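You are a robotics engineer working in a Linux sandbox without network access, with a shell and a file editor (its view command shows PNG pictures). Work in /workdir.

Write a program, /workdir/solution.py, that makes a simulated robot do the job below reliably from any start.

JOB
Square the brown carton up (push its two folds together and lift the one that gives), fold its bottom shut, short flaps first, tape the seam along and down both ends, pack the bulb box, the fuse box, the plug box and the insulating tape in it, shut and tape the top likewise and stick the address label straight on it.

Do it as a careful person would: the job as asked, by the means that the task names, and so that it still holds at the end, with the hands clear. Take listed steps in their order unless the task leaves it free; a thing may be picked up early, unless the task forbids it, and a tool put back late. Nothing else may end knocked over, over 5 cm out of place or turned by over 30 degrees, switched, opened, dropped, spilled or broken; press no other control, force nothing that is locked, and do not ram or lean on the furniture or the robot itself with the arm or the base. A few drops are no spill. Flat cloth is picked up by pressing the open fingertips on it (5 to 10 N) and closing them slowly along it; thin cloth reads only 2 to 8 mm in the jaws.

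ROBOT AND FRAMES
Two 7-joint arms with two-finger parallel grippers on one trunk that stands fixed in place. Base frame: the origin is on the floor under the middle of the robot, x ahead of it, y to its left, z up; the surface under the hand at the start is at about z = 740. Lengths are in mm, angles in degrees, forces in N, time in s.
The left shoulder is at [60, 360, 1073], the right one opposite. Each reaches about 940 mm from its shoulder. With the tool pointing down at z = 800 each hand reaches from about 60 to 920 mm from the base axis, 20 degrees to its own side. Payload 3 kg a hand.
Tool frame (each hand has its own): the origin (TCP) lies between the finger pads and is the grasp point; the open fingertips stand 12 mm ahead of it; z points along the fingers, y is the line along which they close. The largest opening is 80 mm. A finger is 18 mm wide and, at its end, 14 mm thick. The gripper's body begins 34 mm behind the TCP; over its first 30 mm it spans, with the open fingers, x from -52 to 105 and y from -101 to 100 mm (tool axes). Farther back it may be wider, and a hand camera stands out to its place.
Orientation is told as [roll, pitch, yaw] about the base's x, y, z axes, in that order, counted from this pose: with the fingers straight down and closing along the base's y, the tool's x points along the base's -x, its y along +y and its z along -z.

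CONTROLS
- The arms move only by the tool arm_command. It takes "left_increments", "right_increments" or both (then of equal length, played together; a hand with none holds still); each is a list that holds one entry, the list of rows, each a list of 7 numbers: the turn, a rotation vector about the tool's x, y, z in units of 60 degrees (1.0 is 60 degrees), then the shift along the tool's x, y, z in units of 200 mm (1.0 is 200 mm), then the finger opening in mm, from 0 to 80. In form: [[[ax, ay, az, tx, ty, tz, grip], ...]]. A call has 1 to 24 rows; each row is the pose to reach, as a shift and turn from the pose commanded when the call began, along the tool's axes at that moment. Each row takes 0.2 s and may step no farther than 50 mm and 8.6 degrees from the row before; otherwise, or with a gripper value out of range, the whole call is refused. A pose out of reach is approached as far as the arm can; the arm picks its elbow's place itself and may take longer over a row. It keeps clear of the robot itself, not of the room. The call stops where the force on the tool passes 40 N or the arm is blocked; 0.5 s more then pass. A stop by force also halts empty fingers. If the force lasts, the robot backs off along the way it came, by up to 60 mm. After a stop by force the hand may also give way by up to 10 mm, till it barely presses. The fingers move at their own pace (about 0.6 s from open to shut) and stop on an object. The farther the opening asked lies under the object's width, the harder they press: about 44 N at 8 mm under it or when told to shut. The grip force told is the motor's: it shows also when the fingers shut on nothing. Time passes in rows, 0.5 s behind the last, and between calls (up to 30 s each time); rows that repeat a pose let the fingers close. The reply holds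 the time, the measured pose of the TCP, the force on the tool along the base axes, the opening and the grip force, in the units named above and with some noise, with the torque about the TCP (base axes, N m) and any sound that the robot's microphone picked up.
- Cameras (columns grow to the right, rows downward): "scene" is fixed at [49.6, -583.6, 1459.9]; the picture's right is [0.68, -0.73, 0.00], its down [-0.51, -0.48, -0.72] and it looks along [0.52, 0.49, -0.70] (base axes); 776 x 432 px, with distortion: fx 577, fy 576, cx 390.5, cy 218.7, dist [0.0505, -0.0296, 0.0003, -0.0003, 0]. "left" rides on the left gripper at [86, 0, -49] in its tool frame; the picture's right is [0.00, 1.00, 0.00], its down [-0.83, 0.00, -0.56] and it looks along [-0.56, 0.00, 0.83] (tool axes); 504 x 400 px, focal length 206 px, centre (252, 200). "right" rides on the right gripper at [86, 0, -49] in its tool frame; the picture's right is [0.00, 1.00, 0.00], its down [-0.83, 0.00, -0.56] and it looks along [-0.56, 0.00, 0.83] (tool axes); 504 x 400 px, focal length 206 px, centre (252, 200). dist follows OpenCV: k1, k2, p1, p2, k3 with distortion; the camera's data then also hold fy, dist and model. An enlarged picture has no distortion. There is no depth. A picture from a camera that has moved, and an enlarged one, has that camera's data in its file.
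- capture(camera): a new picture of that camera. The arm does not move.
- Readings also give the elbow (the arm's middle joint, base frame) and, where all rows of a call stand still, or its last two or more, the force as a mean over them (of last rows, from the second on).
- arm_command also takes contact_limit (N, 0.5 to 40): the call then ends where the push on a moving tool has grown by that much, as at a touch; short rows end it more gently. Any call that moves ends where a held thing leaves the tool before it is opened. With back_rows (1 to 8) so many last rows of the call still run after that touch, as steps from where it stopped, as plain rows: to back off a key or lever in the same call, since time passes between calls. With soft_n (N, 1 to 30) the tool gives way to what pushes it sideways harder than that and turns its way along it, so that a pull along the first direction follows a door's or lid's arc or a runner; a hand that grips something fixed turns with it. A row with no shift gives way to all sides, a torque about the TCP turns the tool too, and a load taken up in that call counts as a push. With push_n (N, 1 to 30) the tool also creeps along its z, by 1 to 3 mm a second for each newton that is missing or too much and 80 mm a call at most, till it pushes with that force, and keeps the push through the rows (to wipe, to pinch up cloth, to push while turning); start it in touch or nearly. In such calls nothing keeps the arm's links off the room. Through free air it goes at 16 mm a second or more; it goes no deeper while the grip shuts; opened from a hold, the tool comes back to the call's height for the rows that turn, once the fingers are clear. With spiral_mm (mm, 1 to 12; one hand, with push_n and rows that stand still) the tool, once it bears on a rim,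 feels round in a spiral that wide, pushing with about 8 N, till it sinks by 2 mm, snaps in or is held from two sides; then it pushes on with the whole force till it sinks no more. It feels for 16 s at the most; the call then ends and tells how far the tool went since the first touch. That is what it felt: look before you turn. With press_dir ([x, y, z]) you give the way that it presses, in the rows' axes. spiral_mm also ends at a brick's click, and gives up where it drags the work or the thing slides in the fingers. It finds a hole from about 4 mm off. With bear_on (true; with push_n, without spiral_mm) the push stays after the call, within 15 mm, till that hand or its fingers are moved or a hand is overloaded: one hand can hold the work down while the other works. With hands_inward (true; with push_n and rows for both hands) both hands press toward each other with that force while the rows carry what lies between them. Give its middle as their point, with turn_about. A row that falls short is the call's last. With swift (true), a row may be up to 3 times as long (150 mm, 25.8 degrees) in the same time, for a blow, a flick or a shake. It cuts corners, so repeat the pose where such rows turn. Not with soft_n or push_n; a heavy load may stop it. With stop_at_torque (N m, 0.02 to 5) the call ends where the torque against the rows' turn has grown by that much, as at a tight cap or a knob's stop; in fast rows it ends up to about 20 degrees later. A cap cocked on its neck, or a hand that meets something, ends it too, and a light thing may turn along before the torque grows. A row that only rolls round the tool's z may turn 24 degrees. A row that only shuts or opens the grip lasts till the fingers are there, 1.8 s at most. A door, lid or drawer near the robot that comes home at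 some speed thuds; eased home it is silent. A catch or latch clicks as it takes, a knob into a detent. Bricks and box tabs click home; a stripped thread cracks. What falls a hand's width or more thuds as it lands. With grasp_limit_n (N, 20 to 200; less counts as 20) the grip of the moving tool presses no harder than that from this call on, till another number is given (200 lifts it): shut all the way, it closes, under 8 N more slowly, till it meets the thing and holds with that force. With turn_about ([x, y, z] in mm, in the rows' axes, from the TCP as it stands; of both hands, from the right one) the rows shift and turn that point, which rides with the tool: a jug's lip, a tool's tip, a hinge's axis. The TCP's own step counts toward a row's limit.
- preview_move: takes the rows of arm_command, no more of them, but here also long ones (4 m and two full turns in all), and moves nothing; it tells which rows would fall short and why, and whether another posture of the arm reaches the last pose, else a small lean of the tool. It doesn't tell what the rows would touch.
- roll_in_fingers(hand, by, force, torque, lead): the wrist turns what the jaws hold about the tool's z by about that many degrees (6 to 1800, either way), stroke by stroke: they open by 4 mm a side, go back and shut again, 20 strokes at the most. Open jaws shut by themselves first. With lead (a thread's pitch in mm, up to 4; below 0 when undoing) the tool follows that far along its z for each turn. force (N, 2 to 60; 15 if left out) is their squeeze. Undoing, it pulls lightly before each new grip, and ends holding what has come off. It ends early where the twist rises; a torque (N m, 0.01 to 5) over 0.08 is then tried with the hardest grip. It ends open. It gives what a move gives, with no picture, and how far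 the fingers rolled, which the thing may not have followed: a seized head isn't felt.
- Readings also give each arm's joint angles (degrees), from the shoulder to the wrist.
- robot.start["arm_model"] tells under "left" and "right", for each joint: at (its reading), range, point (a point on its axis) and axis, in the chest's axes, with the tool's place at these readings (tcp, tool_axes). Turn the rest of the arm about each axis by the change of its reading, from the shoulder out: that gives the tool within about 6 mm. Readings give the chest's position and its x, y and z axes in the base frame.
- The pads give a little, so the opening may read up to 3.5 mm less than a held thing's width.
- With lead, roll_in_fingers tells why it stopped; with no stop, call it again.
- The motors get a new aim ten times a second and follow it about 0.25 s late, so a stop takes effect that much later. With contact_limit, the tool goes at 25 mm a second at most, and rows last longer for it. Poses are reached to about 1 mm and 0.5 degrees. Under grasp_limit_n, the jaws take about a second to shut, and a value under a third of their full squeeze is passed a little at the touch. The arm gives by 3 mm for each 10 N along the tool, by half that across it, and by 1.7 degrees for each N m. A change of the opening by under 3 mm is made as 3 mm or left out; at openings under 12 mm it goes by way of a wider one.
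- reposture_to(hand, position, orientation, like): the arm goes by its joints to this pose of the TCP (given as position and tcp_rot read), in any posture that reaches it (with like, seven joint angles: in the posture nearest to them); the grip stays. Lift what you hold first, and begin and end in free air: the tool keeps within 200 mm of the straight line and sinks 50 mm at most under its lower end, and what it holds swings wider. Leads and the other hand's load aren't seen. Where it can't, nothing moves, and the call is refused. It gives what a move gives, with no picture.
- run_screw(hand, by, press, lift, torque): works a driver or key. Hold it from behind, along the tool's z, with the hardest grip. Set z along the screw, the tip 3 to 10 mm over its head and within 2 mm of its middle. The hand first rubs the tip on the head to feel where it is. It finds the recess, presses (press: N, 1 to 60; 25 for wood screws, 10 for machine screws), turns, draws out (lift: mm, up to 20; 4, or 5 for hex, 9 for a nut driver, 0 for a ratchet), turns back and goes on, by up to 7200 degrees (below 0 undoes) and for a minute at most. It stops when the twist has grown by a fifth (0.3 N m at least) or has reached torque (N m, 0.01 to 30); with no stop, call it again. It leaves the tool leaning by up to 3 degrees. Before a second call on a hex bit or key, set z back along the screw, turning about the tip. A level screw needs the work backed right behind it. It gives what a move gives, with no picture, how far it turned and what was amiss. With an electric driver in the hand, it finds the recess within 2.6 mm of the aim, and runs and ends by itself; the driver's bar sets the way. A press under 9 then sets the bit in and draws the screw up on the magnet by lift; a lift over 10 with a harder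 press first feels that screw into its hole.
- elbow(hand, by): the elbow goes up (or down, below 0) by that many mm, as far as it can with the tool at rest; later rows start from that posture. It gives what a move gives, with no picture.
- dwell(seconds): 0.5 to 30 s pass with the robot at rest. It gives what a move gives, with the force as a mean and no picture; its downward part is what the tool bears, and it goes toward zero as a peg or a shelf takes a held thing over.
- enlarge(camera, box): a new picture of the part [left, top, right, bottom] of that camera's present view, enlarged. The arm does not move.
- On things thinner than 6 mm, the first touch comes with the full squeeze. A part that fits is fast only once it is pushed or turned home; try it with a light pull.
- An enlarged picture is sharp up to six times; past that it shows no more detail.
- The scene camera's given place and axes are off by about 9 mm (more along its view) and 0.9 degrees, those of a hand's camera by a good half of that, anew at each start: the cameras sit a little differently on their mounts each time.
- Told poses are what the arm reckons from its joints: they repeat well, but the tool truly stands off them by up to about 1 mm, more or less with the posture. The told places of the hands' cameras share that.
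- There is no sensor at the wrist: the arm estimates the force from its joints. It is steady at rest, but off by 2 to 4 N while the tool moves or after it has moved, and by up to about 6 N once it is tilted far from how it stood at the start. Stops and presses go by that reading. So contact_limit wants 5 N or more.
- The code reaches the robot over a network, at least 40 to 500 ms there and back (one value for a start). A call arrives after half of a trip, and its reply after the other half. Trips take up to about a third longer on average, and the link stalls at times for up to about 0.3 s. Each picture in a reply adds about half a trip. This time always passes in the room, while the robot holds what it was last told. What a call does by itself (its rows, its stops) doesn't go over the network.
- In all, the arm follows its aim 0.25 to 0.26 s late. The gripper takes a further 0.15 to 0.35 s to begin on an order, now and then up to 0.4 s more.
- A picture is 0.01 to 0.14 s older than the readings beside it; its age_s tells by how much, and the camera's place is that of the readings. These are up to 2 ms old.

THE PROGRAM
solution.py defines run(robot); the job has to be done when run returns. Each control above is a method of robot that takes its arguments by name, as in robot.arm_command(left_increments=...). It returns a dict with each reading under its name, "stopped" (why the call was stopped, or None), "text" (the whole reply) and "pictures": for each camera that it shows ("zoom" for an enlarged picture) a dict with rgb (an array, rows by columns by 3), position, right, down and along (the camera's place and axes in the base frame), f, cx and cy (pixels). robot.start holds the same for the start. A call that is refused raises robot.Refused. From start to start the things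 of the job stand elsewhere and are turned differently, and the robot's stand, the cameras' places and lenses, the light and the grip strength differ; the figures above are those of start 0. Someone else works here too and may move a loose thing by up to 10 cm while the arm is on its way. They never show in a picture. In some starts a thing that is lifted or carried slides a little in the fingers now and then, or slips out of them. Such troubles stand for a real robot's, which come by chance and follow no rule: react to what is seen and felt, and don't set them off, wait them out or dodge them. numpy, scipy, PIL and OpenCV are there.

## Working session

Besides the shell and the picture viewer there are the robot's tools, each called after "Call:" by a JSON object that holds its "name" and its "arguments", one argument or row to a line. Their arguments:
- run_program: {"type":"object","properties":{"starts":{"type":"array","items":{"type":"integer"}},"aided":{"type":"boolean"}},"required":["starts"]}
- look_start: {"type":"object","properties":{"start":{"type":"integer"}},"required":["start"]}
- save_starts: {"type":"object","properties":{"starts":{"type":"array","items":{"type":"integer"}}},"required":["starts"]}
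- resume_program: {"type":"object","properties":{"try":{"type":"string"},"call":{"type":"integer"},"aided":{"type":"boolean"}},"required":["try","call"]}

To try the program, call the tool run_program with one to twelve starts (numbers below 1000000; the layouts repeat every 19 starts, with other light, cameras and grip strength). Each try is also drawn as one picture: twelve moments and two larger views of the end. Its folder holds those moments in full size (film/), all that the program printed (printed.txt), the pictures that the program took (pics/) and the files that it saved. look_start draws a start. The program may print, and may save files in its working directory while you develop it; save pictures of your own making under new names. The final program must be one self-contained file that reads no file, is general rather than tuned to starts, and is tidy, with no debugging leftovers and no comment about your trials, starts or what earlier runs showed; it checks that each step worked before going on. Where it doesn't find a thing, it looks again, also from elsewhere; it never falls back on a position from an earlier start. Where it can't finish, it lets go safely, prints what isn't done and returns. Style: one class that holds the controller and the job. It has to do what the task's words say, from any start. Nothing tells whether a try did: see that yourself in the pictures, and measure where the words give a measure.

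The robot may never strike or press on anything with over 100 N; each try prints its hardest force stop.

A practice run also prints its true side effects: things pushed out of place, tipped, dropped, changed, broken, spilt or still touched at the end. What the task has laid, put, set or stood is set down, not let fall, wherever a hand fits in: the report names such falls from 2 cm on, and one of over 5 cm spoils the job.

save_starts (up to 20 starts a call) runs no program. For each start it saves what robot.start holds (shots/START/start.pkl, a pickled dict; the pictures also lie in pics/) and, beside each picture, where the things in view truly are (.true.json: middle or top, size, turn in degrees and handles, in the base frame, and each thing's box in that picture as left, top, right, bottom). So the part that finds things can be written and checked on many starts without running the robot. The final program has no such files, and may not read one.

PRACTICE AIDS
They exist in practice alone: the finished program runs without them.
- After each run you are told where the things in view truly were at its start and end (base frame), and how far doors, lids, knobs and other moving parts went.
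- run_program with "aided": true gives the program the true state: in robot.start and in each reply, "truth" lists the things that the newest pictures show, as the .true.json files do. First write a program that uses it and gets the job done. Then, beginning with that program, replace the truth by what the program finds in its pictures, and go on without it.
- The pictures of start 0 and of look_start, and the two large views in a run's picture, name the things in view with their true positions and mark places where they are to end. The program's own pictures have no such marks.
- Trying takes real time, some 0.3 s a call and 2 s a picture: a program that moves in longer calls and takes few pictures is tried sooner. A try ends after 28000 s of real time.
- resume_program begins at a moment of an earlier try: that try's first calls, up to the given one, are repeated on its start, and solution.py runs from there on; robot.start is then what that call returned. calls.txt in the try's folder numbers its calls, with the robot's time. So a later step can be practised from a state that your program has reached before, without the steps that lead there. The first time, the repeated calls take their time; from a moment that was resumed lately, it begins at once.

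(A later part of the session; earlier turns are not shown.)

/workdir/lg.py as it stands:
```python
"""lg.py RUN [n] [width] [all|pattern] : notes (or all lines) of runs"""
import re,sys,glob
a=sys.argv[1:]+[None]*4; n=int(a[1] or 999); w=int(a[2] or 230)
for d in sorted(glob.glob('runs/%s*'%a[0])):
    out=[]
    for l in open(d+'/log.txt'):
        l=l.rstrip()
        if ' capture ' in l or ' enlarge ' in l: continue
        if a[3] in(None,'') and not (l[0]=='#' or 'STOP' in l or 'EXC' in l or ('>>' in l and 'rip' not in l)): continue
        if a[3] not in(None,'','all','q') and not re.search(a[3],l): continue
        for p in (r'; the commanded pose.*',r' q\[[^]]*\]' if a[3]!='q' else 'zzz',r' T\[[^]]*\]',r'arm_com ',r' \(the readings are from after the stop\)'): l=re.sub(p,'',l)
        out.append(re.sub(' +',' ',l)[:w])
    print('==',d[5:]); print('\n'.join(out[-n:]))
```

```bash
cd /workdir && python3 lg.py 092 200 220 all
```

```text
== 092_start53
# PHASE 18 sticking the label on
588 repostu t1223 |l [512 377 1094] [26 20 -45] F[-1 -1 0] w79.7 g0
589 repostu t1225 |l [484 -2 988] [30 31 -104] F[-2 -1 -3] w79.7 g0
590 repostu t1227 |r [394 -489 1046] [21 13 0] F[2 1 -1] w79.9 g0
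591 repostu t1228 |r [330 -560 1130] [0 0 0] F[2 1 -1] w79.9 g0
592 t1229 |l [483 -3 988] [30 31 -104] F[-2 0 -1] w79.7 g0
# near label 0.1 [575.3 -5.8 -21.4] err [0.3 0.2 -0.4] q0.61
594 repostu t1232 |l [512 378 1094] [26 20 -45] F[-1 0 -1] w79.7 g0
595 repostu t1233 |l [330 561 1130] [0 0 0] F[0 -1 0] w79.7 g0
596 repostu t1236 |r [463 -470 1100] [-4 30 73] F[1 2 0] w79.9 g0
597 repostu t1237 |r [550 -249 1035] [37 34 171] F[-1 1 -1] w79.9 g0
598 repostu t1240 |r [467 36 932] [52 0 -112] F[-2 1 -1] w79.9 g0
599 t1244 |r [481 31 826] [52 0 -112] F[-1 2 -1] w29.5 g0
600 t1246 |r [527 14 822] [52 0 -112] F[-2 3 -2] w29.5 g0
601 t1248 |r [531 11 834] [52 0 -112] F[-2 2 -3] w29.5 g0
602 t1250 |r [532 11 836] [52 0 -112] F[0 1 0] w0.2 g35
603 t1254 |r [546 6 884] [52 0 -112] F[-1 2 -3] w0.2 g34
604 t1256 |r [546 6 973] [52 0 -112] F[-1 2 -3] w0.2 g35
605 repostu t1258 |r [512 -13 962] [36 9 -134] F[-1 2 -1] w0.2 g35
606 repostu t1260 |r [482 -16 961] [18 12 -160] F[2 1 -1] w0.2 g35
607 repostu t1261 |r [463 -13 972] [1 8 173] F[1 0 -1] w0.2 g35
608 repostu t1262 |r [456 -8 991] [-11 -5 147] F[2 0 -2] w0.2 g35
609 repostu t1264 |r [459 -10 1015] [-15 -21 122] F[2 1 -2] w0.2 g35
610 repostu t1265 |r [467 -24 1036] [-7 -39 93] F[2 1 -1] w0.2 g35
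611 repostu t1266 |r [500 -71 1043] [15 -46 48] F[2 1 -1] w0.2 g35
612 repostu t1267 |r [515 -130 1038] [40 -40 2] F[1 2 -1] w0.2 g35
613 repostu t1269 |r [512 -190 1023] [52 -22 -32] F[1 2 -1] w0.2 g35
614 repostu t1270 |r [489 -236 1002] [52 0 -60] F[1 3 -2] w0.2 g34
615 repostu t1271 |l [507 311 1152] [5 -3 -53] F[-1 0 0] w79.7 g0
616 repostu t1273 |l [444 -63 1129] [7 -11 -108] F[0 0 0] w79.7 g0
617 repostu t1275 |l [553 -137 979] [0 -28 -110] F[0 -2 0] w79.7 g0
618 t1278 |r [489 -235 932] [52 0 -60] F[0 1 -1] w0.2 g36
619 t1283 |r [471 -246 874] [40 0 -60] F[0 1 0] w0.2 g35
620 t1284 |r [471 -246 874] [40 0 -60] F[0 1 0] w0.2 g35
621 t1286 |l [598 -215 879] [0 -28 -110] F[0 -2 0] w79.7 g0
622 t1288 |l [598 -215 860] [0 -28 -110] F[-1 -1 8] w79.9 g1
623 t1290 |r [471 -245 874] [40 0 -60] F[0 1 -3] w12.2 g0
624 t1293 |r [448 -258 899] [40 0 -60] F[3 2 -3] w12.2 g0
625 t1295 |r [423 -273 963] [40 0 -60] F[1 3 -2] w12.2 g0
626 t1297 |l [598 -215 949] [0 -28 -110] F[-2 -1 -1] w79.7 g0
627 repostu t1299 |r [506 -256 1056] [47 -26 -23] F[0 2 -4] w12.2 g0
628 repostu t1301 |r [498 -269 1087] [19 -32 27] F[2 2 -1] w12.2 g0
629 repostu t1303 |r [447 -379 1082] [0 -1 58] F[2 2 1] w12.2 g0
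630 repostu t1304 |l [526 -184 1024] [-9 -14 -85] F[0 -3 0] w79.7 g0
631 repostu t1307 |l [455 -132 1082] [0 -1 -62] F[0 0 -1] w79.7 g0
632 t1308 |l [455 -132 1082] [0 -1 -62] F[0 0 -2] w79.7 g0 |r [447 -378 1082] [0 -1 58] F[0 0 0] w79.4 g0
# carton upright [521.1 -257.5 -150.2] moved [-1.4 -0.3 -0.3] err [0.6 1 -0.2] skew -2.2 [90 90 90 90] up0.79 W88/92/88 F90/90/90/90 z792.0 tilt90
635 repostu t1312 |l [539 299 1148] [6 2 -30] F[-1 -1 0] w79.7 g0
636 repostu t1314 |l [331 560 1130] [0 0 0] F[0 0 0] w79.7 g0
637 repostu t1316 |r [520 -259 1022] [0 19 60] F[0 0 0] w79.4 g0
638 t1316 |r [520 -259 1021] [0 19 60] F[0 1 1] w79.4 g0
# label [4.1 35.1 -0.1] true [2.6 34.8 0.2] [506.0, -226.0, 846.0]
640 repostu t1318 |r [471 -246 882] [0 0 30] F[2 0 1] w79.4 g0
641 t1320 |r [471 -246 862] [0 0 30] F[0 1 2] w23.8 g0
642 t1322 |r [471 -246 861] [0 0 30] F[1 1 1] w23.8 g0
643 t1323 |r [470 -246 860] [0 0 30] F[1 1 1] w23.8 g0
644 t1324 |r [471 -246 858] [0 0 30] F[1 1 1] w23.8 g0
645 t1325 |r [471 -245 858] [0 0 30] F[1 1 2] w23.8 g0
646 t1326 |r [471 -246 858] [0 0 30] F[0 0 6] w23.8 g0
647 t1327 |r [471 -246 857] [0 0 30] F[-2 -1 11] w24.0 g0
# felt 5 w 24.0
648 t1328 |r [470 -246 881] [0 0 30] F[0 1 -1] w23.8 g0
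649 t1330 |r [508 -225 863] [0 0 30] F[-1 2 0] w23.8 g0
650 t1331 |r [508 -225 862] [0 0 30] F[0 2 1] w23.8 g0
651 t1332 |r [508 -225 860] [0 0 30] F[0 2 1] w23.8 g0
652 t1333 |r [508 -225 858] [0 0 30] F[2 1 1] w23.8 g0
653 t1334 |r [508 -225 858] [0 0 30] F[0 1 4] w23.8 g0
654 t1336 |r [508 -225 858] [0 0 30] F[-1 1 7] w23.8 g0
655 t1337 |r [508 -225 858] [0 0 30] F[-2 0 12] w24.0 g0
# felt 5 w 24.0
656 t1338 |r [507 -225 881] [0 0 30] F[1 0 -1] w23.8 g0
657 t1339 |r [544 -205 863] [0 0 30] F[1 1 1] w23.8 g0
658 t1340 |r [544 -204 861] [0 0 30] F[0 1 0] w23.8 g0
659 t1342 |r [544 -204 860] [0 0 30] F[1 2 1] w23.8 g0
660 t1343 |r [544 -205 858] [0 0 30] F[1 2 1] w23.8 g0
661 t1344 |r [544 -205 857] [0 0 30] F[1 2 3] w23.8 g0
662 t1345 |r [544 -205 857] [0 0 30] F[0 1 6] w23.8 g0
663 t1346 |r [544 -205 857] [0 0 30] F[-2 0 11] w24.0 g0
# felt 5 w 24.0
664 t1347 |r [543 -205 881] [0 0 30] F[1 2 -1] w23.8 g0
665 t1351 |r [549 -191 1032] [0 0 30] F[1 1 -2] w23.8 g0
# PHASE 19 putting the tape gun back
# PHASE 20 clearing the hands
666 repostu t1354 |r [331 -560 1130] [0 0 0] F[1 1 0] w23.8 g0
```

Call:
{"name": "resume_program", "arguments": {
  "try": "090_start48",
  "call": 555,
  "aided": true
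}}

```text
start 48: the program ran to its end; ended at 1523 s after 79 calls; force stops 0; side effects: none; picture: runs/093_start48/film.png
truly, at the start (base frame, mm): brown carton middle [612.0, -171.0, 742.0], turned -101.0 degrees; bulb box middle [487.0, 34.0, 760.0], turned 12.0 degrees; brown carton inside top [568.0, -163.0, 818.0], turned -101.0 degrees; fuse box middle [443.0, 124.0, 752.0], turned -75.0 degrees; plug box middle [573.0, 118.0, 760.0], turned -128.0 degrees; insulating tape middle [587.0, 5.0, 749.0], turned 146.0 degrees; address label middle [708.0, 75.0, 815.0], turned -90.0 degrees; brown carton back wall middle [583.0, -318.0, 751.0], turned to 178.0 degrees (shut 90.0, open 0.0); brown carton back bottom flap middle [496.0, -301.0, 751.0], turned to 0.0 degrees (shut 90.0, open 0.0); brown carton right wall middle [576.0, -353.0, 744.0], turned to 2.0 degrees (shut 90.0, open 0.0); brown carton right bottom flap middle [493.0, -337.0, 744.0], turned to -0.0 degrees (shut 90.0, open 0.0); brown carton back top flap middle [670.0, -336.0, 751.0], turned to 0.0 degrees (shut 90.0, open 0.0); brown carton front bottom flap middle [525.0, -154.0, 742.0], turned to 0.0 degrees (shut 90.0, open 0.0); brown carton right top flap middle [660.0, -369.0, 744.0], turned to -0.0 degrees (shut 90.0, open 0.0); brown carton left wall middle [619.0, -137.0, 748.0], turned to 2.0 degrees (shut 90.0, open 0.0); brown carton left bottom flap middle [535.0, -121.0, 748.0], turned to 0.0 degrees (shut 90.0, open 0.0)
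truly, at the end (base frame, mm): brown carton middle [514.0, -124.0, 792.0], turned 29.0 degrees; bulb box middle [569.0, -215.0, 764.0], turned -61.0 degrees; fuse box middle [570.0, -216.0, 796.0], turned -61.0 degrees; plug box middle [535.0, -153.0, 763.0], turned 28.0 degrees; insulating tape middle [535.0, -154.0, 793.0], turned -70.0 degrees; address label middle [539.0, -156.0, 845.0], turned -61.0 degrees
truly, parts that move: brown carton back wall turns from 90 (shut) to 0 (open) degrees: 178 at the start, 46.5 to 178 on the way, 92.1 at the end; brown carton back bottom flap turns from 90 (shut) to 0 (open) degrees: 0 at the start, -0.3 to 90.4 on the way, 90 at the end; brown carton right wall turns from 90 (shut) to 0 (open) degrees: 2 at the start, 2 to 133.5 on the way, 87.9 at the end; brown carton right bottom flap turns from 90 (shut) to 0 (open) degrees: -0 at the start, -0 to 150.4 on the way, 89.7 at the end; brown carton back top flap turns from 90 (shut) to 0 (open) degrees: 0 at the start, -88.8 to 90.3 on the way, 90.2 at the end; brown carton front bottom flap turns from 90 (shut) to 0 (open) degrees: 0 at the start, 0 to 90.2 on the way, 90 at the end; brown carton right top flap turns from 90 (shut) to 0 (open) degrees: -0 at the start, -0 to 145.4 on the way, 90 at the end; brown carton left wall turns from 90 (shut) to 0 (open) degrees: 2 at the start, 2 to 133.5 on the way, 87.9 at the end
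```

Call:
{"name": "resume_program", "arguments": {
  "try": "090_start52",
  "call": 370,
  "aided": true
}}

```text
start 52: the program ran to its end; ended at 1390 s after 301 calls; force stops 0; side effects: none; picture: runs/094_start52/film.png
truly, at the start (base frame, mm): bulb box middle [343.0, 160.0, 760.0], turned -4.0 degrees; brown carton inside top [520.0, 24.0, 818.0], turned 177.0 degrees; fuse box middle [312.0, 276.0, 752.0], turned -47.0 degrees; plug box middle [444.0, 294.0, 760.0], turned -137.0 degrees; insulating tape middle [453.0, 160.0, 749.0], turned 90.0 degrees; address label middle [558.0, 225.0, 815.0], turned -90.0 degrees; brown carton front top flap middle [513.0, -109.0, 742.0], turned to 0.0 degrees (shut 90.0, open 0.0); brown carton left top flap middle [548.0, -107.0, 748.0], turned to 0.0 degrees (shut 90.0, open 0.0); brown carton left wall middle [553.0, -23.0, 748.0], turned to 2.0 degrees (shut 90.0, open 0.0); brown carton back top flap middle [363.0, -101.0, 751.0], turned to 0.0 degrees (shut 90.0, open 0.0); label feeder middle [584.0, 225.0, 777.0], turned -90.0 degrees; brown carton back wall middle [368.0, -12.0, 751.0], turned to 178.0 degrees (shut 90.0, open 0.0); brown carton left bottom flap middle [557.0, 62.0, 748.0], turned to 0.0 degrees (shut 90.0, open 0.0); brown carton front bottom flap middle [523.0, 68.0, 742.0], turned to 0.0 degrees (shut 90.0, open 0.0); brown carton back bottom flap middle [373.0, 76.0, 751.0], turned to 0.0 degrees (shut 90.0, open 0.0); brown carton right bottom flap middle [338.0, 74.0, 744.0], turned to -0.0 degrees (shut 90.0, open 0.0)
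truly, at the end (base frame, mm): brown carton middle [468.0, -51.0, 792.0], turned 40.0 degrees; bulb box middle [537.0, -131.0, 764.0], turned -50.0 degrees; brown carton inside top [517.0, -110.0, 748.0], turned 40.0 degrees; fuse box middle [537.0, -131.0, 796.0], turned 130.0 degrees; plug box middle [489.0, -73.0, 763.0], turned 39.0 degrees; insulating tape middle [490.0, -75.0, 793.0], turned -139.0 degrees; address label middle [497.0, -78.0, 845.0], turned -50.0 degrees; red tape gun middle [455.0, -425.0, 769.0], turned 9.0 degrees
truly, parts that move: brown carton front top flap turns from 90 (shut) to 0 (open) degrees: 0 at the start, -86.6 to 90.3 on the way, 90.3 at the end; brown carton left top flap turns from 90 (shut) to 0 (open) degrees: 0 at the start, 0 to 148.5 on the way, 90 at the end; brown carton left wall turns from 90 (shut) to 0 (open) degrees: 2 at the start, 2 to 133.6 on the way, 87.9 at the end; brown carton back top flap turns from 90 (shut) to 0 (open) degrees: 0 at the start, -87.8 to 90.3 on the way, 90.2 at the end; brown carton back wall turns from 90 (shut) to 0 (open) degrees: 178 at the start, 46.4 to 178 on the way, 92.1 at the end; brown carton left bottom flap turns from 90 (shut) to 0 (open) degrees: 0 at the start, 0 to 149.6 on the way, 89.7 at the end; brown carton front bottom flap turns from 90 (shut) to 0 (open) degrees: 0 at the start, 0 to 90.3 on the way, 90 at the end; brown carton back bottom flap turns from 90 (shut) to 0 (open) degrees: 0 at the start, -0.2 to 90.4 on the way, 90 at the end
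```

```bash
cd /workdir; python3 lg.py 093 200 200; python3 lg.py 094 200 200
```

```text
== 093_start48
# PHASE 18 sticking the label on
# near label 0.7 [706.7 75.4 0.2] err [-1.3 0.4 0.2] q0.53
# carton upright [553.4 -190.9 29.4] moved [-0.4 -1.1 -0.3] err [-0.6 -1.4 0.4] skew -1.8 [90 90 90 90] up0.65 W88/92/88 F90/90/90/90 z792.0 tilt90
# label [3.9 35.7 -0 ] true [4.6 37.4 -0.4] [539.0, -156.0, 845.0]
# felt 4 w 23.4
# felt 5 w 23.4
# felt 6 w 23.8
# PHASE 19 putting the tape gun back
# PHASE 20 clearing the hands
== 094_start52
# PHASE 12 packing the plug box
# near plug box 4.3 [441 291.2 42.5] err [-3 -2.8 -0.5] q0.20
388 t826 {'contact_limit': 14} STOP stopped in row 19 (right hand): the force on the tool changed by as much as was asked
389 t828 {'contact_limit': 17} STOP stopped in row 5 (right hand): the force on the tool changed by as much as was asked
# inside plug box True [0.5 42.5 764 ] True
# PHASE 13 packing the insulating tape
# near insulating tape 2.6 [453.3 158.1 -1.3] err [0.3 -1.9 0 ] q0.15
# inside insulating tape True [0.5 40.5 793 ] True
# PHASE 14 raising the flaps
# carton upright [540.5 -153.9 -1 ] moved [-0.2 -0.4 0.1] err [-1.5 0.1 -0 ] skew -1.7 [-50 3 -49 0] up0.75 W88/92/- F-51/1/-52/0 z792.0 tilt90
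# carton upright [540 -155.9 -1 ] moved [-0.5 -2 -0 ] err [-2 0.1 -0 ] skew -1.8 [-5 3 -8 0] up0.79 up0.53 W88/92/- F-7/1/-5/0 z792.0 tilt90
# PHASE 15 folding the short top flaps
# station [534 -128.3 0 ]
# carton upright [538 -126.8 89.8] moved [4 1.4 -0.2] err [-1 0.2 -0.2] skew -2.2 [-4 1 -8 -1] up0.74 up0.55 W88/92/88 F-8/1/-5/0 z792.0 tilt90
# carton upright [539.1 -126.6 90.1] moved [1.1 0.2 0.3] err [-0.9 0.4 0.1] skew -2.3 [-4 88 -9 89] up0.79 up0.66 W88/92/88 F-7/88/-5/90 z792.0 tilt90
# PHASE 16 folding the long top flaps
# station [516 -104.3 40 ]
# carton upright [517.6 -106.3 40.1] moved [1.6 -2 0.1] err [-0.9 0.7 0.1] skew -2.4 [-5 89 -8 94] up0.80 up0.25 W88/92/88 F-8/88/-5/90 z792.0 tilt90
# carton upright [517.9 -106.9 39.8] moved [0.3 -0.6 -0.3] err [-1.1 0.1 -0.2] skew -2.4 [52 89 50 93] up0.81 up0.44 W88/92/88 F51/89/52/90 z792.0 tilt90
# PHASE 17 taping the top
# near tape gun 0.4 [405.7 -450.5 8.8] err [-0.8 3.8 -0.2] q0.30
# gun True [18.9 -6.4 16.7] true [22.8 -7.9 17.4] g24
# tail pry 4.5 rips 3 w 22.3
# felt 10 w 22.0
# felt 8 w 22.0
# tail pry 0.0 rips 2 w 22.0
562 t1208 |r [353 -242 984] [1 73 -49] F[-1 -1 -4] w22.0 g24 >>heard: snap
# near tape gun 3.8 [403.2 -447.8 8.3] err [-0.3 3.6 -0.7] q0.34
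# carton upright [517.7 -107 39.7] moved [-0.2 -0.1 -0.1] err [-0.8 0.5 -0.3] skew -2.3 [90 90 90 90] up0.72 W88/92/88 F90/90/90/90 z792.0 tilt90
# tape 1 True 3
# tape -1 True 3
# PHASE 18 sticking the label on
# near label 1.1 [556.9 225.7 -0.1] err [-1.1 0.7 -0.1] q0.58
# carton upright [517.8 -108.3 39.4] moved [0.2 -1.3 -0.3] err [-1.2 0.2 -0.6] skew -2.4 [90 90 90 90] up0.74 W88/92/88 F90/90/90/90 z792.0 tilt90
# label [0.5 39 0.1] true [3.1 36.6 0.6] [497.0, -78.0, 846.0]
# felt 5 w 24.5
# felt 5 w 23.8
# felt 5 w 23.8
# PHASE 19 putting the tape gun back
# PHASE 20 clearing the hands
```

```bash
cd /workdir && cp -r src src_094
(LAST=20 FIRST=0 ./dr.sh 'range(19)' 460 > dryall.txt 2>&1 &) ; cat src/c_vision.py
```

```text
    # ------------------------------------------------------------------ seeing

    @staticmethod
    def view_from(hand, picture, opening):
        """A picture with what the search needs: smoothed pixels, chroma and the hand's own fingers."""
        rgb = cv2.GaussianBlur(picture['rgb'].astype(np.float32), (0, 0), 0.8)
        logs = np.log(cv2.GaussianBlur(rgb, (0, 0), 0.8) + 4)
        eye = vec(*picture['position'])
        axes = np.column_stack([picture['right'], picture['down'], picture['along']])
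        tool = axes @ CAMERA_AXES.T
        fingers = [solid((0, k * (opening / 2 + 14), -14), (13, 18, 29)) for k in (-1, 1)]
        fingers.append(solid((0, 0, -60), (26, 110, 30)))
        return {'hand': hand, 'rgb': rgb, 'chroma': logs[..., [0, 2]] - logs[..., [1]], 'likeness': {},
                'position': eye, 'axes': axes, 'f': picture['f'], 'centre': vec(picture['cx'], picture['cy']) - 0.5,
                'fingers': moved(fingers, eye - tool @ CAMERA_AT, tool)}

    def camera(self, view, mounts=None):
        """The camera's place and axes, corrected for how it sits on its mount."""
        mount = (mounts or self.mounts)[view['hand']]
        return (view['position'] + view['axes'] @ mount[:3],
                view['axes'] @ Rotation.from_rotvec(np.radians(mount[3:])).as_matrix())

    def project(self, view, points, mounts=None):
        eye, axes = self.camera(view, mounts)
        local = (points - eye) @ axes
        depth = local[..., 2:]
        return view['centre'] + view['f'] * local[..., :2] / np.where(depth > 20, depth, 1e-3)

    @staticmethod
    def sample(image, pixels, outside=0.0):
        flat = np.clip(pixels, -1e4, 1e4).reshape(-1, pixels.shape[-2], 2).astype(np.float32)
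        parts = [cv2.remap(image, flat[i:i + 30000], None, cv2.INTER_LINEAR, borderValue=(outside,) * 3)
                 for i in range(0, len(flat), 30000)]
        return np.concatenate(parts).reshape(pixels.shape[:-1] + image.shape[2:])

    def likeness(self, view, colour):
        """How much each pixel looks like the colour, from 0 to 1; nan where the fingers hide it."""
        if colour not in view['likeness']:
            red, blue, red_spread, blue_spread = COLOURS[colour]
            off = ((view['chroma'] - (red, blue)) / (red_spread, blue_spread)) ** 2
            like = np.exp(-0.25 * off.sum(-1) ** 2 / 2).astype(np.float32)
            if colour == 'white':
                level = view['rgb'].mean(-1)
                like *= np.clip(level / np.percentile(level, 97) * 3 - 1, 0, 1)
            for finger in view['fingers'][:2]:
                hull = cv2.convexHull(np.clip(self.project(view, corners_of([finger])), -1e4, 1e4).astype(np.int32))
                cv2.fillConvexPoly(like, hull, float('nan'))
            view['likeness'][colour] = like
        return view['likeness'][colour]

    def colour_score(self, views, spots, places):
        """For each place, how well the spots (colour, weight, points of a shape) match the views."""
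        places = np.asarray(places, float)
        score = np.zeros(len(places))
        for colour, weight, points in spots:
            world = laid_out(points, places)
            seen = np.concatenate([self.sample(self.likeness(view, colour), self.project(view, world), np.nan)
                                   for view in views], 1)
            score += weight * np.nansum(seen, 1) / (np.isfinite(seen).sum(1) + 0.15 * len(points))
        return score

    @staticmethod
    def spots_of(shape):
        """Points on a shape that show its colours and, for a plain shape, points around it that must not."""
        rng, spots = np.random.default_rng(0), []
        colours = sorted({s[3] for s in shape if s[3]})
        for colour in colours:
            parts = [s for s in shape if s[3] == colour]
            points = []
            for centre, axes, half, _, sides in parts:
                local = rng.uniform(-1, 1, (max(60 // len(parts), 10), 3))
                if half.min() > 5 and axes[2, 2] > 0.5:
                    local[:, :2] *= 0.85 / np.linalg.norm(local[:, :2], np.inf if sides == 4 else 2, 1, True)
                    local[:, 2] = 1
                else:
                    local = np.sign(local) * np.abs(local) ** 0.4 * (0.93 if sides == 4 else 0.65)
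                points.append(centre + local * half @ axes.T)
            points = np.vstack(points)
            lids = [s for s in shape if s[3] is None]
            if lids:
                points = points[ray_depths(1000 * UP, points, lids).min(1) > 1]
            spots.append((colour, 1 / len(colours), points))
        if len(shape) < 5:
            centre, axes, half, colour, sides = shape[0]
            ring = np.array([heading(turn) for turn in range(0, 360, 12)])
            ring /= np.linalg.norm(ring, np.inf if sides == 4 else 2, 1, True)
            order = [1, 2, 0] if half.argmin() == 0 else [0, 1, 2]
            spots.append((colour, -0.6, centre + ring * (half[order] + 14) @ axes[:, order].T))
        return spots

    def search(self, views, shape, middle, reach, turn, step, others=(), count=3):
        """The few best places of a shape by its colours, within reach and turn of a place."""
        spots = self.spots_of(shape)
        radius = max(np.linalg.norm(points[:, :2], axis=1).max() for _, _, points in spots)
        steps = vec(step, step, min(np.degrees(step / radius), 30))

        def grid(centre, spans, pitch):
            lines = [c + p * np.arange(-(span // p), span // p + 1) for c, span, p in zip(centre, spans, pitch)]
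            return np.array(list(itertools.product(*lines)))

        places = grid(middle, (*np.broadcast_to(reach, 2), turn), steps)
        places = places[gaps(np.column_stack([places[:, :2], np.full(len(places), TABLE + 25)]), others) > 8]
        few = [(colour, weight, points[::6]) for colour, weight, points in spots]
        rough = np.concatenate([self.colour_score(views, few, places[i:i + 20000])
                                for i in range(0, len(places), 20000)])
        places = places[rough.argsort()[-4000:]]
        scores = self.colour_score(views, spots, places)
        found = []
        for _ in range(count):
            best = places[scores.argmax()]
            near = grid(best, steps * (1, 1, turn > 0), steps / 3.01)
            fine = self.colour_score(views, spots, near)
            found.append((fine.max(), near[fine.argmax()]))
            scores[(np.abs(places - best) < 2.5 * steps).all(1)] = -1
        return [(score, place) for score, place in found if score > 0.6 * max(s for s, _ in found)]

    def outline(self, view, solids, others, mounts=None):
        """Points on the visible outlines of the coloured solids: owner, own coordinates, image normal."""
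        eye, camera_axes = self.camera(view, mounts)
        owners, spots, tangents = [], [], []
        for index, (centre, axes, half, colour, sides) in enumerate(solids):
            if colour is None:
                continue
            seen_from = (eye - centre) @ axes / half
            corners, normals = prism(sides)
            front = normals @ seen_from[:2] > 1
            edges = [((*corners[i], -1), (*corners[i], 1)) for i in range(sides) if front[i] != front[i - 1]]
            edges += [((*corners[i], z), (*corners[(i + 1) % sides], z))
                      for z in (-1, 1) for i in range(sides) if front[i] != (z * seen_from[2] > 1)]
            scale = view['f'] / max(np.linalg.norm(eye - centre), 100)
            for start, end in np.array(edges).reshape(-1, 2, 3):
                tangent = axes @ ((end - start) * half)
                length = np.linalg.norm(tangent)
                number = min(int(length * scale / 6 + 0.7), 40) if length > 5 else 0
                for share in (np.arange(number) + 0.5) / max(number, 1):
                    owners.append(index)
                    spots.append(start + share * (end - start))
                    tangents.append(tangent)
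        owners, spots = np.array(owners, int), np.array(spots).reshape(-1, 3)
        points = self.on_solids(solids, owners, spots)
        outward = np.cross(points - eye, np.array(tangents).reshape(-1, 3))
        inward = np.array([solids[i][0] for i in owners]).reshape(-1, 3) - points
        outward *= -np.sign((outward * inward).sum(1, keepdims=True)) / np.linalg.norm(outward, axis=1, keepdims=True)
        distance = np.linalg.norm(points - eye, axis=1, keepdims=True)
        beside = points + outward * np.maximum(distance * 2.5 / view['f'], 2.5)
        free = ray_depths(eye, beside, solids).min(1) > 1 + 8 / distance[:, 0]
        free &= ray_depths(eye, points, list(others) + view['fingers']).min(1) > 1
        free &= (ray_depths(eye, points, solids) > 1 - 2 / distance).all(1)
        pixels = self.project(view, points, mounts)
        free &= ((pixels > 4) & (pixels < vec(*view['rgb'].shape[1::-1]) - 5)).all(1)
        normals = (outward @ camera_axes)[free, :2]
        return owners[free], spots[free], normals / np.linalg.norm(normals, axis=1, keepdims=True)

    @staticmethod
    def on_solids(solids, owners, spots):
        centres, axes, halves = stacked(solids)
        return centres[owners] + np.einsum('nij,nj->ni', axes[owners], spots * halves[owners])

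    def edge_peaks(self, view, pixels, normals, colours, reach):
        """Offsets along the normals, and strengths, of the picture's edges near outline points."""
        offsets = np.arange(-reach - 2, reach + 3.0)
        line = pixels[:, None] + normals[:, None] * offsets[:, None]
        across = (normals @ ((0, 1), (-1, 0)))[:, None]
        profile = sum(self.sample(view['rgb'], line + k * across, np.nan) for k in (-2, 0, 2)) / 3
        slope = np.nan_to_num(np.linalg.norm(profile[:, 2:] - profile[:, :-2], axis=-1))
        before, here, after = slope[:, :-2], slope[:, 1:-1], slope[:, 2:]
        peak = (here > before) & (here >= after)
        where = offsets[2:-2] + 0.5 * (before - after) / np.where(peak, before - 2 * here + after, -1) * peak
        contrast = (here / (np.nan_to_num(profile[:, 2:-2].mean(-1)) + 25)) ** 2
        inside = np.zeros(here.shape)
        for colour in set(colours):
            mine = colours == colour
            inside[mine] = self.sample(self.likeness(view, colour), line[mine, 2:-2] - 4 * normals[mine, None])
        return where, peak * contrast / (contrast + 0.012) * (0.3 + 0.7 * np.nan_to_num(inside))

    def fit(self, views, build, start, spread, others=(), reaches=(12, 6, 3)):
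        """Adjusts the parameters of build(parameters) -> (solids, mounts) until its outlines lie on edges.
        Returns them, and for each solid how many outline points are visible and how many lie on an edge."""
        start, spread = np.array(start, float), np.array(spread, float)
        now = start.copy()
        for reach in reaches:
            solids, mounts = build(now)
            nudged = [build(now + 0.05 * step) for step in np.eye(len(now))]
            rows = []
            for view in views:
                owners, spots, normals = self.outline(view, solids, others, mounts)
                if len(owners):
                    pixels = self.project(view, self.on_solids(solids, owners, spots), mounts)
                    shifts = [self.project(view, self.on_solids(s, owners, spots), m) - pixels for s, m in nudged]
                    colours = np.array([solids[i][3] for i in owners])
                    rows.append((owners, np.einsum('kni,ni->nk', np.array(shifts) / 0.05, normals),
                                 *self.edge_peaks(view, pixels, normals, colours, reach)))
            if not rows:
                return now, np.zeros(len(solids)), np.zeros(len(solids))
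            owners, slopes, where, strength = (np.concatenate(part) for part in zip(*rows))
            change = np.zeros(len(now))
            for width in np.geomspace(reach / 2, reach / 4, 8):
                miss = where - (slopes @ change)[:, None]
                pull = strength * np.exp(-0.5 * (miss / width) ** 2)
                pull /= pull.sum(1, keepdims=True) + 0.15
                weight = 0.25 / width ** 2
                normal = weight * slopes.T @ (slopes * pull.sum(1, keepdims=True)) + np.diag(spread ** -2)
                change = np.linalg.solve(normal, weight * slopes.T @ (pull * where).sum(1)
                                         + (start - now) / spread ** 2)
            now += change
        on_edge = (np.minimum(strength / 0.25, 1) * (np.abs(where - (slopes @ change)[:, None]) < 1.5)).max(1)
        return now, np.bincount(owners, minlength=len(solids)), np.bincount(owners, on_edge, len(solids))

    def locate(self, views, shape, middle, reach, turn, step, others=()):
        """How well the views show a rigid shape, and its place: None if they don't show it."""
        best = (0.0, None)
        for place in [middle] + [found for _, found in self.search(views, shape, middle, reach, turn, step, others, 5)]:
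            place, seen, good = self.fit(views, lambda p: (placed(shape, p), None), place,
                                         (step, step, 15 if turn else 1e-3), others)
            colour = self.colour_score(views, self.spots_of(shape), [place])[0]
            support = good.sum() / (seen.sum() + 5)
            if support > 0.3 and colour > (0.2 if support < 0.6 else 0.05) and colour * support ** 2 > best[0]:
                best = (colour * support ** 2, place)
        return best
```

```bash
cd /workdir && sleep 570; cat d0.txt d1.txt | grep -v -i -e gimbal -e as_euler | cut -c1-460
```

```text
0 |0 |1 [ 499 -237 0] drag[-18 -11 26] [ 499 -237 0] |2 [ 409 -213 20] |3 |4 [ 451 -213 40] |5 |6 |7 [ 514 -333 0] |8 [ 569 -237 0] |9 |10 r3 |11 r4 |12 r7 |13 r8 |14 |15 [ 559 -213 0] |16 [ 511 -189 40] |17 |18 |19 |20 calls 507 t1028 cpu141 []
2 |0 |1 [ 514 -114 30] drag[-37 59 -7] [ 514 -114 30] |2 [ 409 -138 10] |3 |4 [ 466 -186 40] |5 |6 |7 [ 544 -258 0] |8 [ 599 -162 0] |9 |10 r5 |11 r5 |12 r15 |13 r6 |14 |15 [ 589 -186 0] |16 [ 556 -114 30] |17 |18 |19 |20 calls 507 t1029 cpu170 []
4 |0 |1 [ 489 -227 -10] drag[-18 11 -28] [ 489 -227 -10] |2 [ 459 -155 10] |3 |4 [ 471 -179 40] |5 |6 |7 [ 519 -299 0] |8 [ 589 -251 0] |9 |10 r6 |11 r4 |12 r7 |13 r13 |14 |15 [ 564 -227 0] |16 [ 531 -179 40] |17 |18 |19 |20 calls 500 t1018 cpu169 []
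1 |0 |1 [ 439 -279 0] drag[-44 -24 0] [ 439 -279 0] |2 [ 409 -231 10] |3 |4 [ 481 -255 30] |5 |6 |7 [ 484 -375 0] |8 [ 584 -303 0] |9 |10 r4 |11 r4 |12 r8 |13 r5 |14 |15 [ 544 -255 0] |16 [ 511 -255 30] |17 |18 |19 |20 calls 521 t1050 cpu140 []
3 |0 |1 [ 504 -229 0] drag[-29 -24 0] [ 504 -229 0] |2 [ 459 -157 10] |3 |4 [ 486 -253 30] |5 |6 |7 [ 519 -301 0] |8 [ 589 -253 0] |9 |10 r4 |11 r5 |12 r7 |13 r5 |14 |15 [ 564 -205 0] |16 [ 531 -181 40] |17 |18 |19 |20 calls 506 t1026 cpu158 []
5 |0 |1 [ 490 -242 20] |2 [ 444 -177 10] |3 |4 [ 486 -177 40] |5 |6 |7 [ 489 -345 0] |8 [ 589 -201 0] |9 |10 r4 |11 r5 |12 r7 |13 r6 |14 |15 [ 564 -177 0] |16 [ 516 -201 40] |17 |18 |19 |20 calls 501 t1018 cpu126 []
7 |0 |1 [ 479 -133 0] drag[ 80 47 -11] [ 479 -133 0] |2 [ 344 -229 20] |3 |4 [ 431 -205 40] |5 |6 |7 [ 479 -253 20] !work/tip_on_end24 |8 [504 -61 0] !work/tip_upright16 |9 |10 r18>[309 100 90] r4 |11 r5 |12 r8>[359 250 -90] l6 |13 l14 |14 |15 [479 -61 0] |16 [ 476 -181 40] |17 |18 |19 |20 calls 540 t1093 cpu134 []
```

```bash
cd /workdir && sleep 575; cat d0.txt d1.txt | grep -v -i -e gimbal -e as_euler | wc -l
```

```text
14
```

```bash
cd /workdir && for i in $(seq 57); do pgrep -f dry2.py >/dev/null || break; sleep 10; done; cat d0.txt d1.txt | grep -v -i -e gimbal -e as_euler | sort -n | grep -E "FAIL|NOTOK|NOWAY|\[\(|!|>" | sed -E 's/\|[0-9]+ //g; s/\[[-0-9 ]+\] ?//g' | cut -c1-330;  cat d0.txt d1.txt | grep -c calls
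```

```text
7 drag!work/tip_on_end24 !work/tip_upright16 r18>r4 r5 r8>l6 l14 calls 540 t1093 cpu134 []
8 dragr4 r5 l4>r6 r5 calls 518 t1052 cpu157 []
9 drag!work/square_up16 r5 r4 l5>r6 r7 calls 533 t1075 cpu136 []
11 drag!work/square_up15 r4 r5 l4>r5 r5 calls 530 t1069 cpu203 []
12 drag!work/square_up17 r3 r5 r6 r5 calls 511 t1034 cpu142 []
16 dragr4 r4 l4>r5 r5 calls 536 t1081 cpu148 []
19
```

```bash
cd /workdir && python3 mk.py
```

```text
(no output)
```

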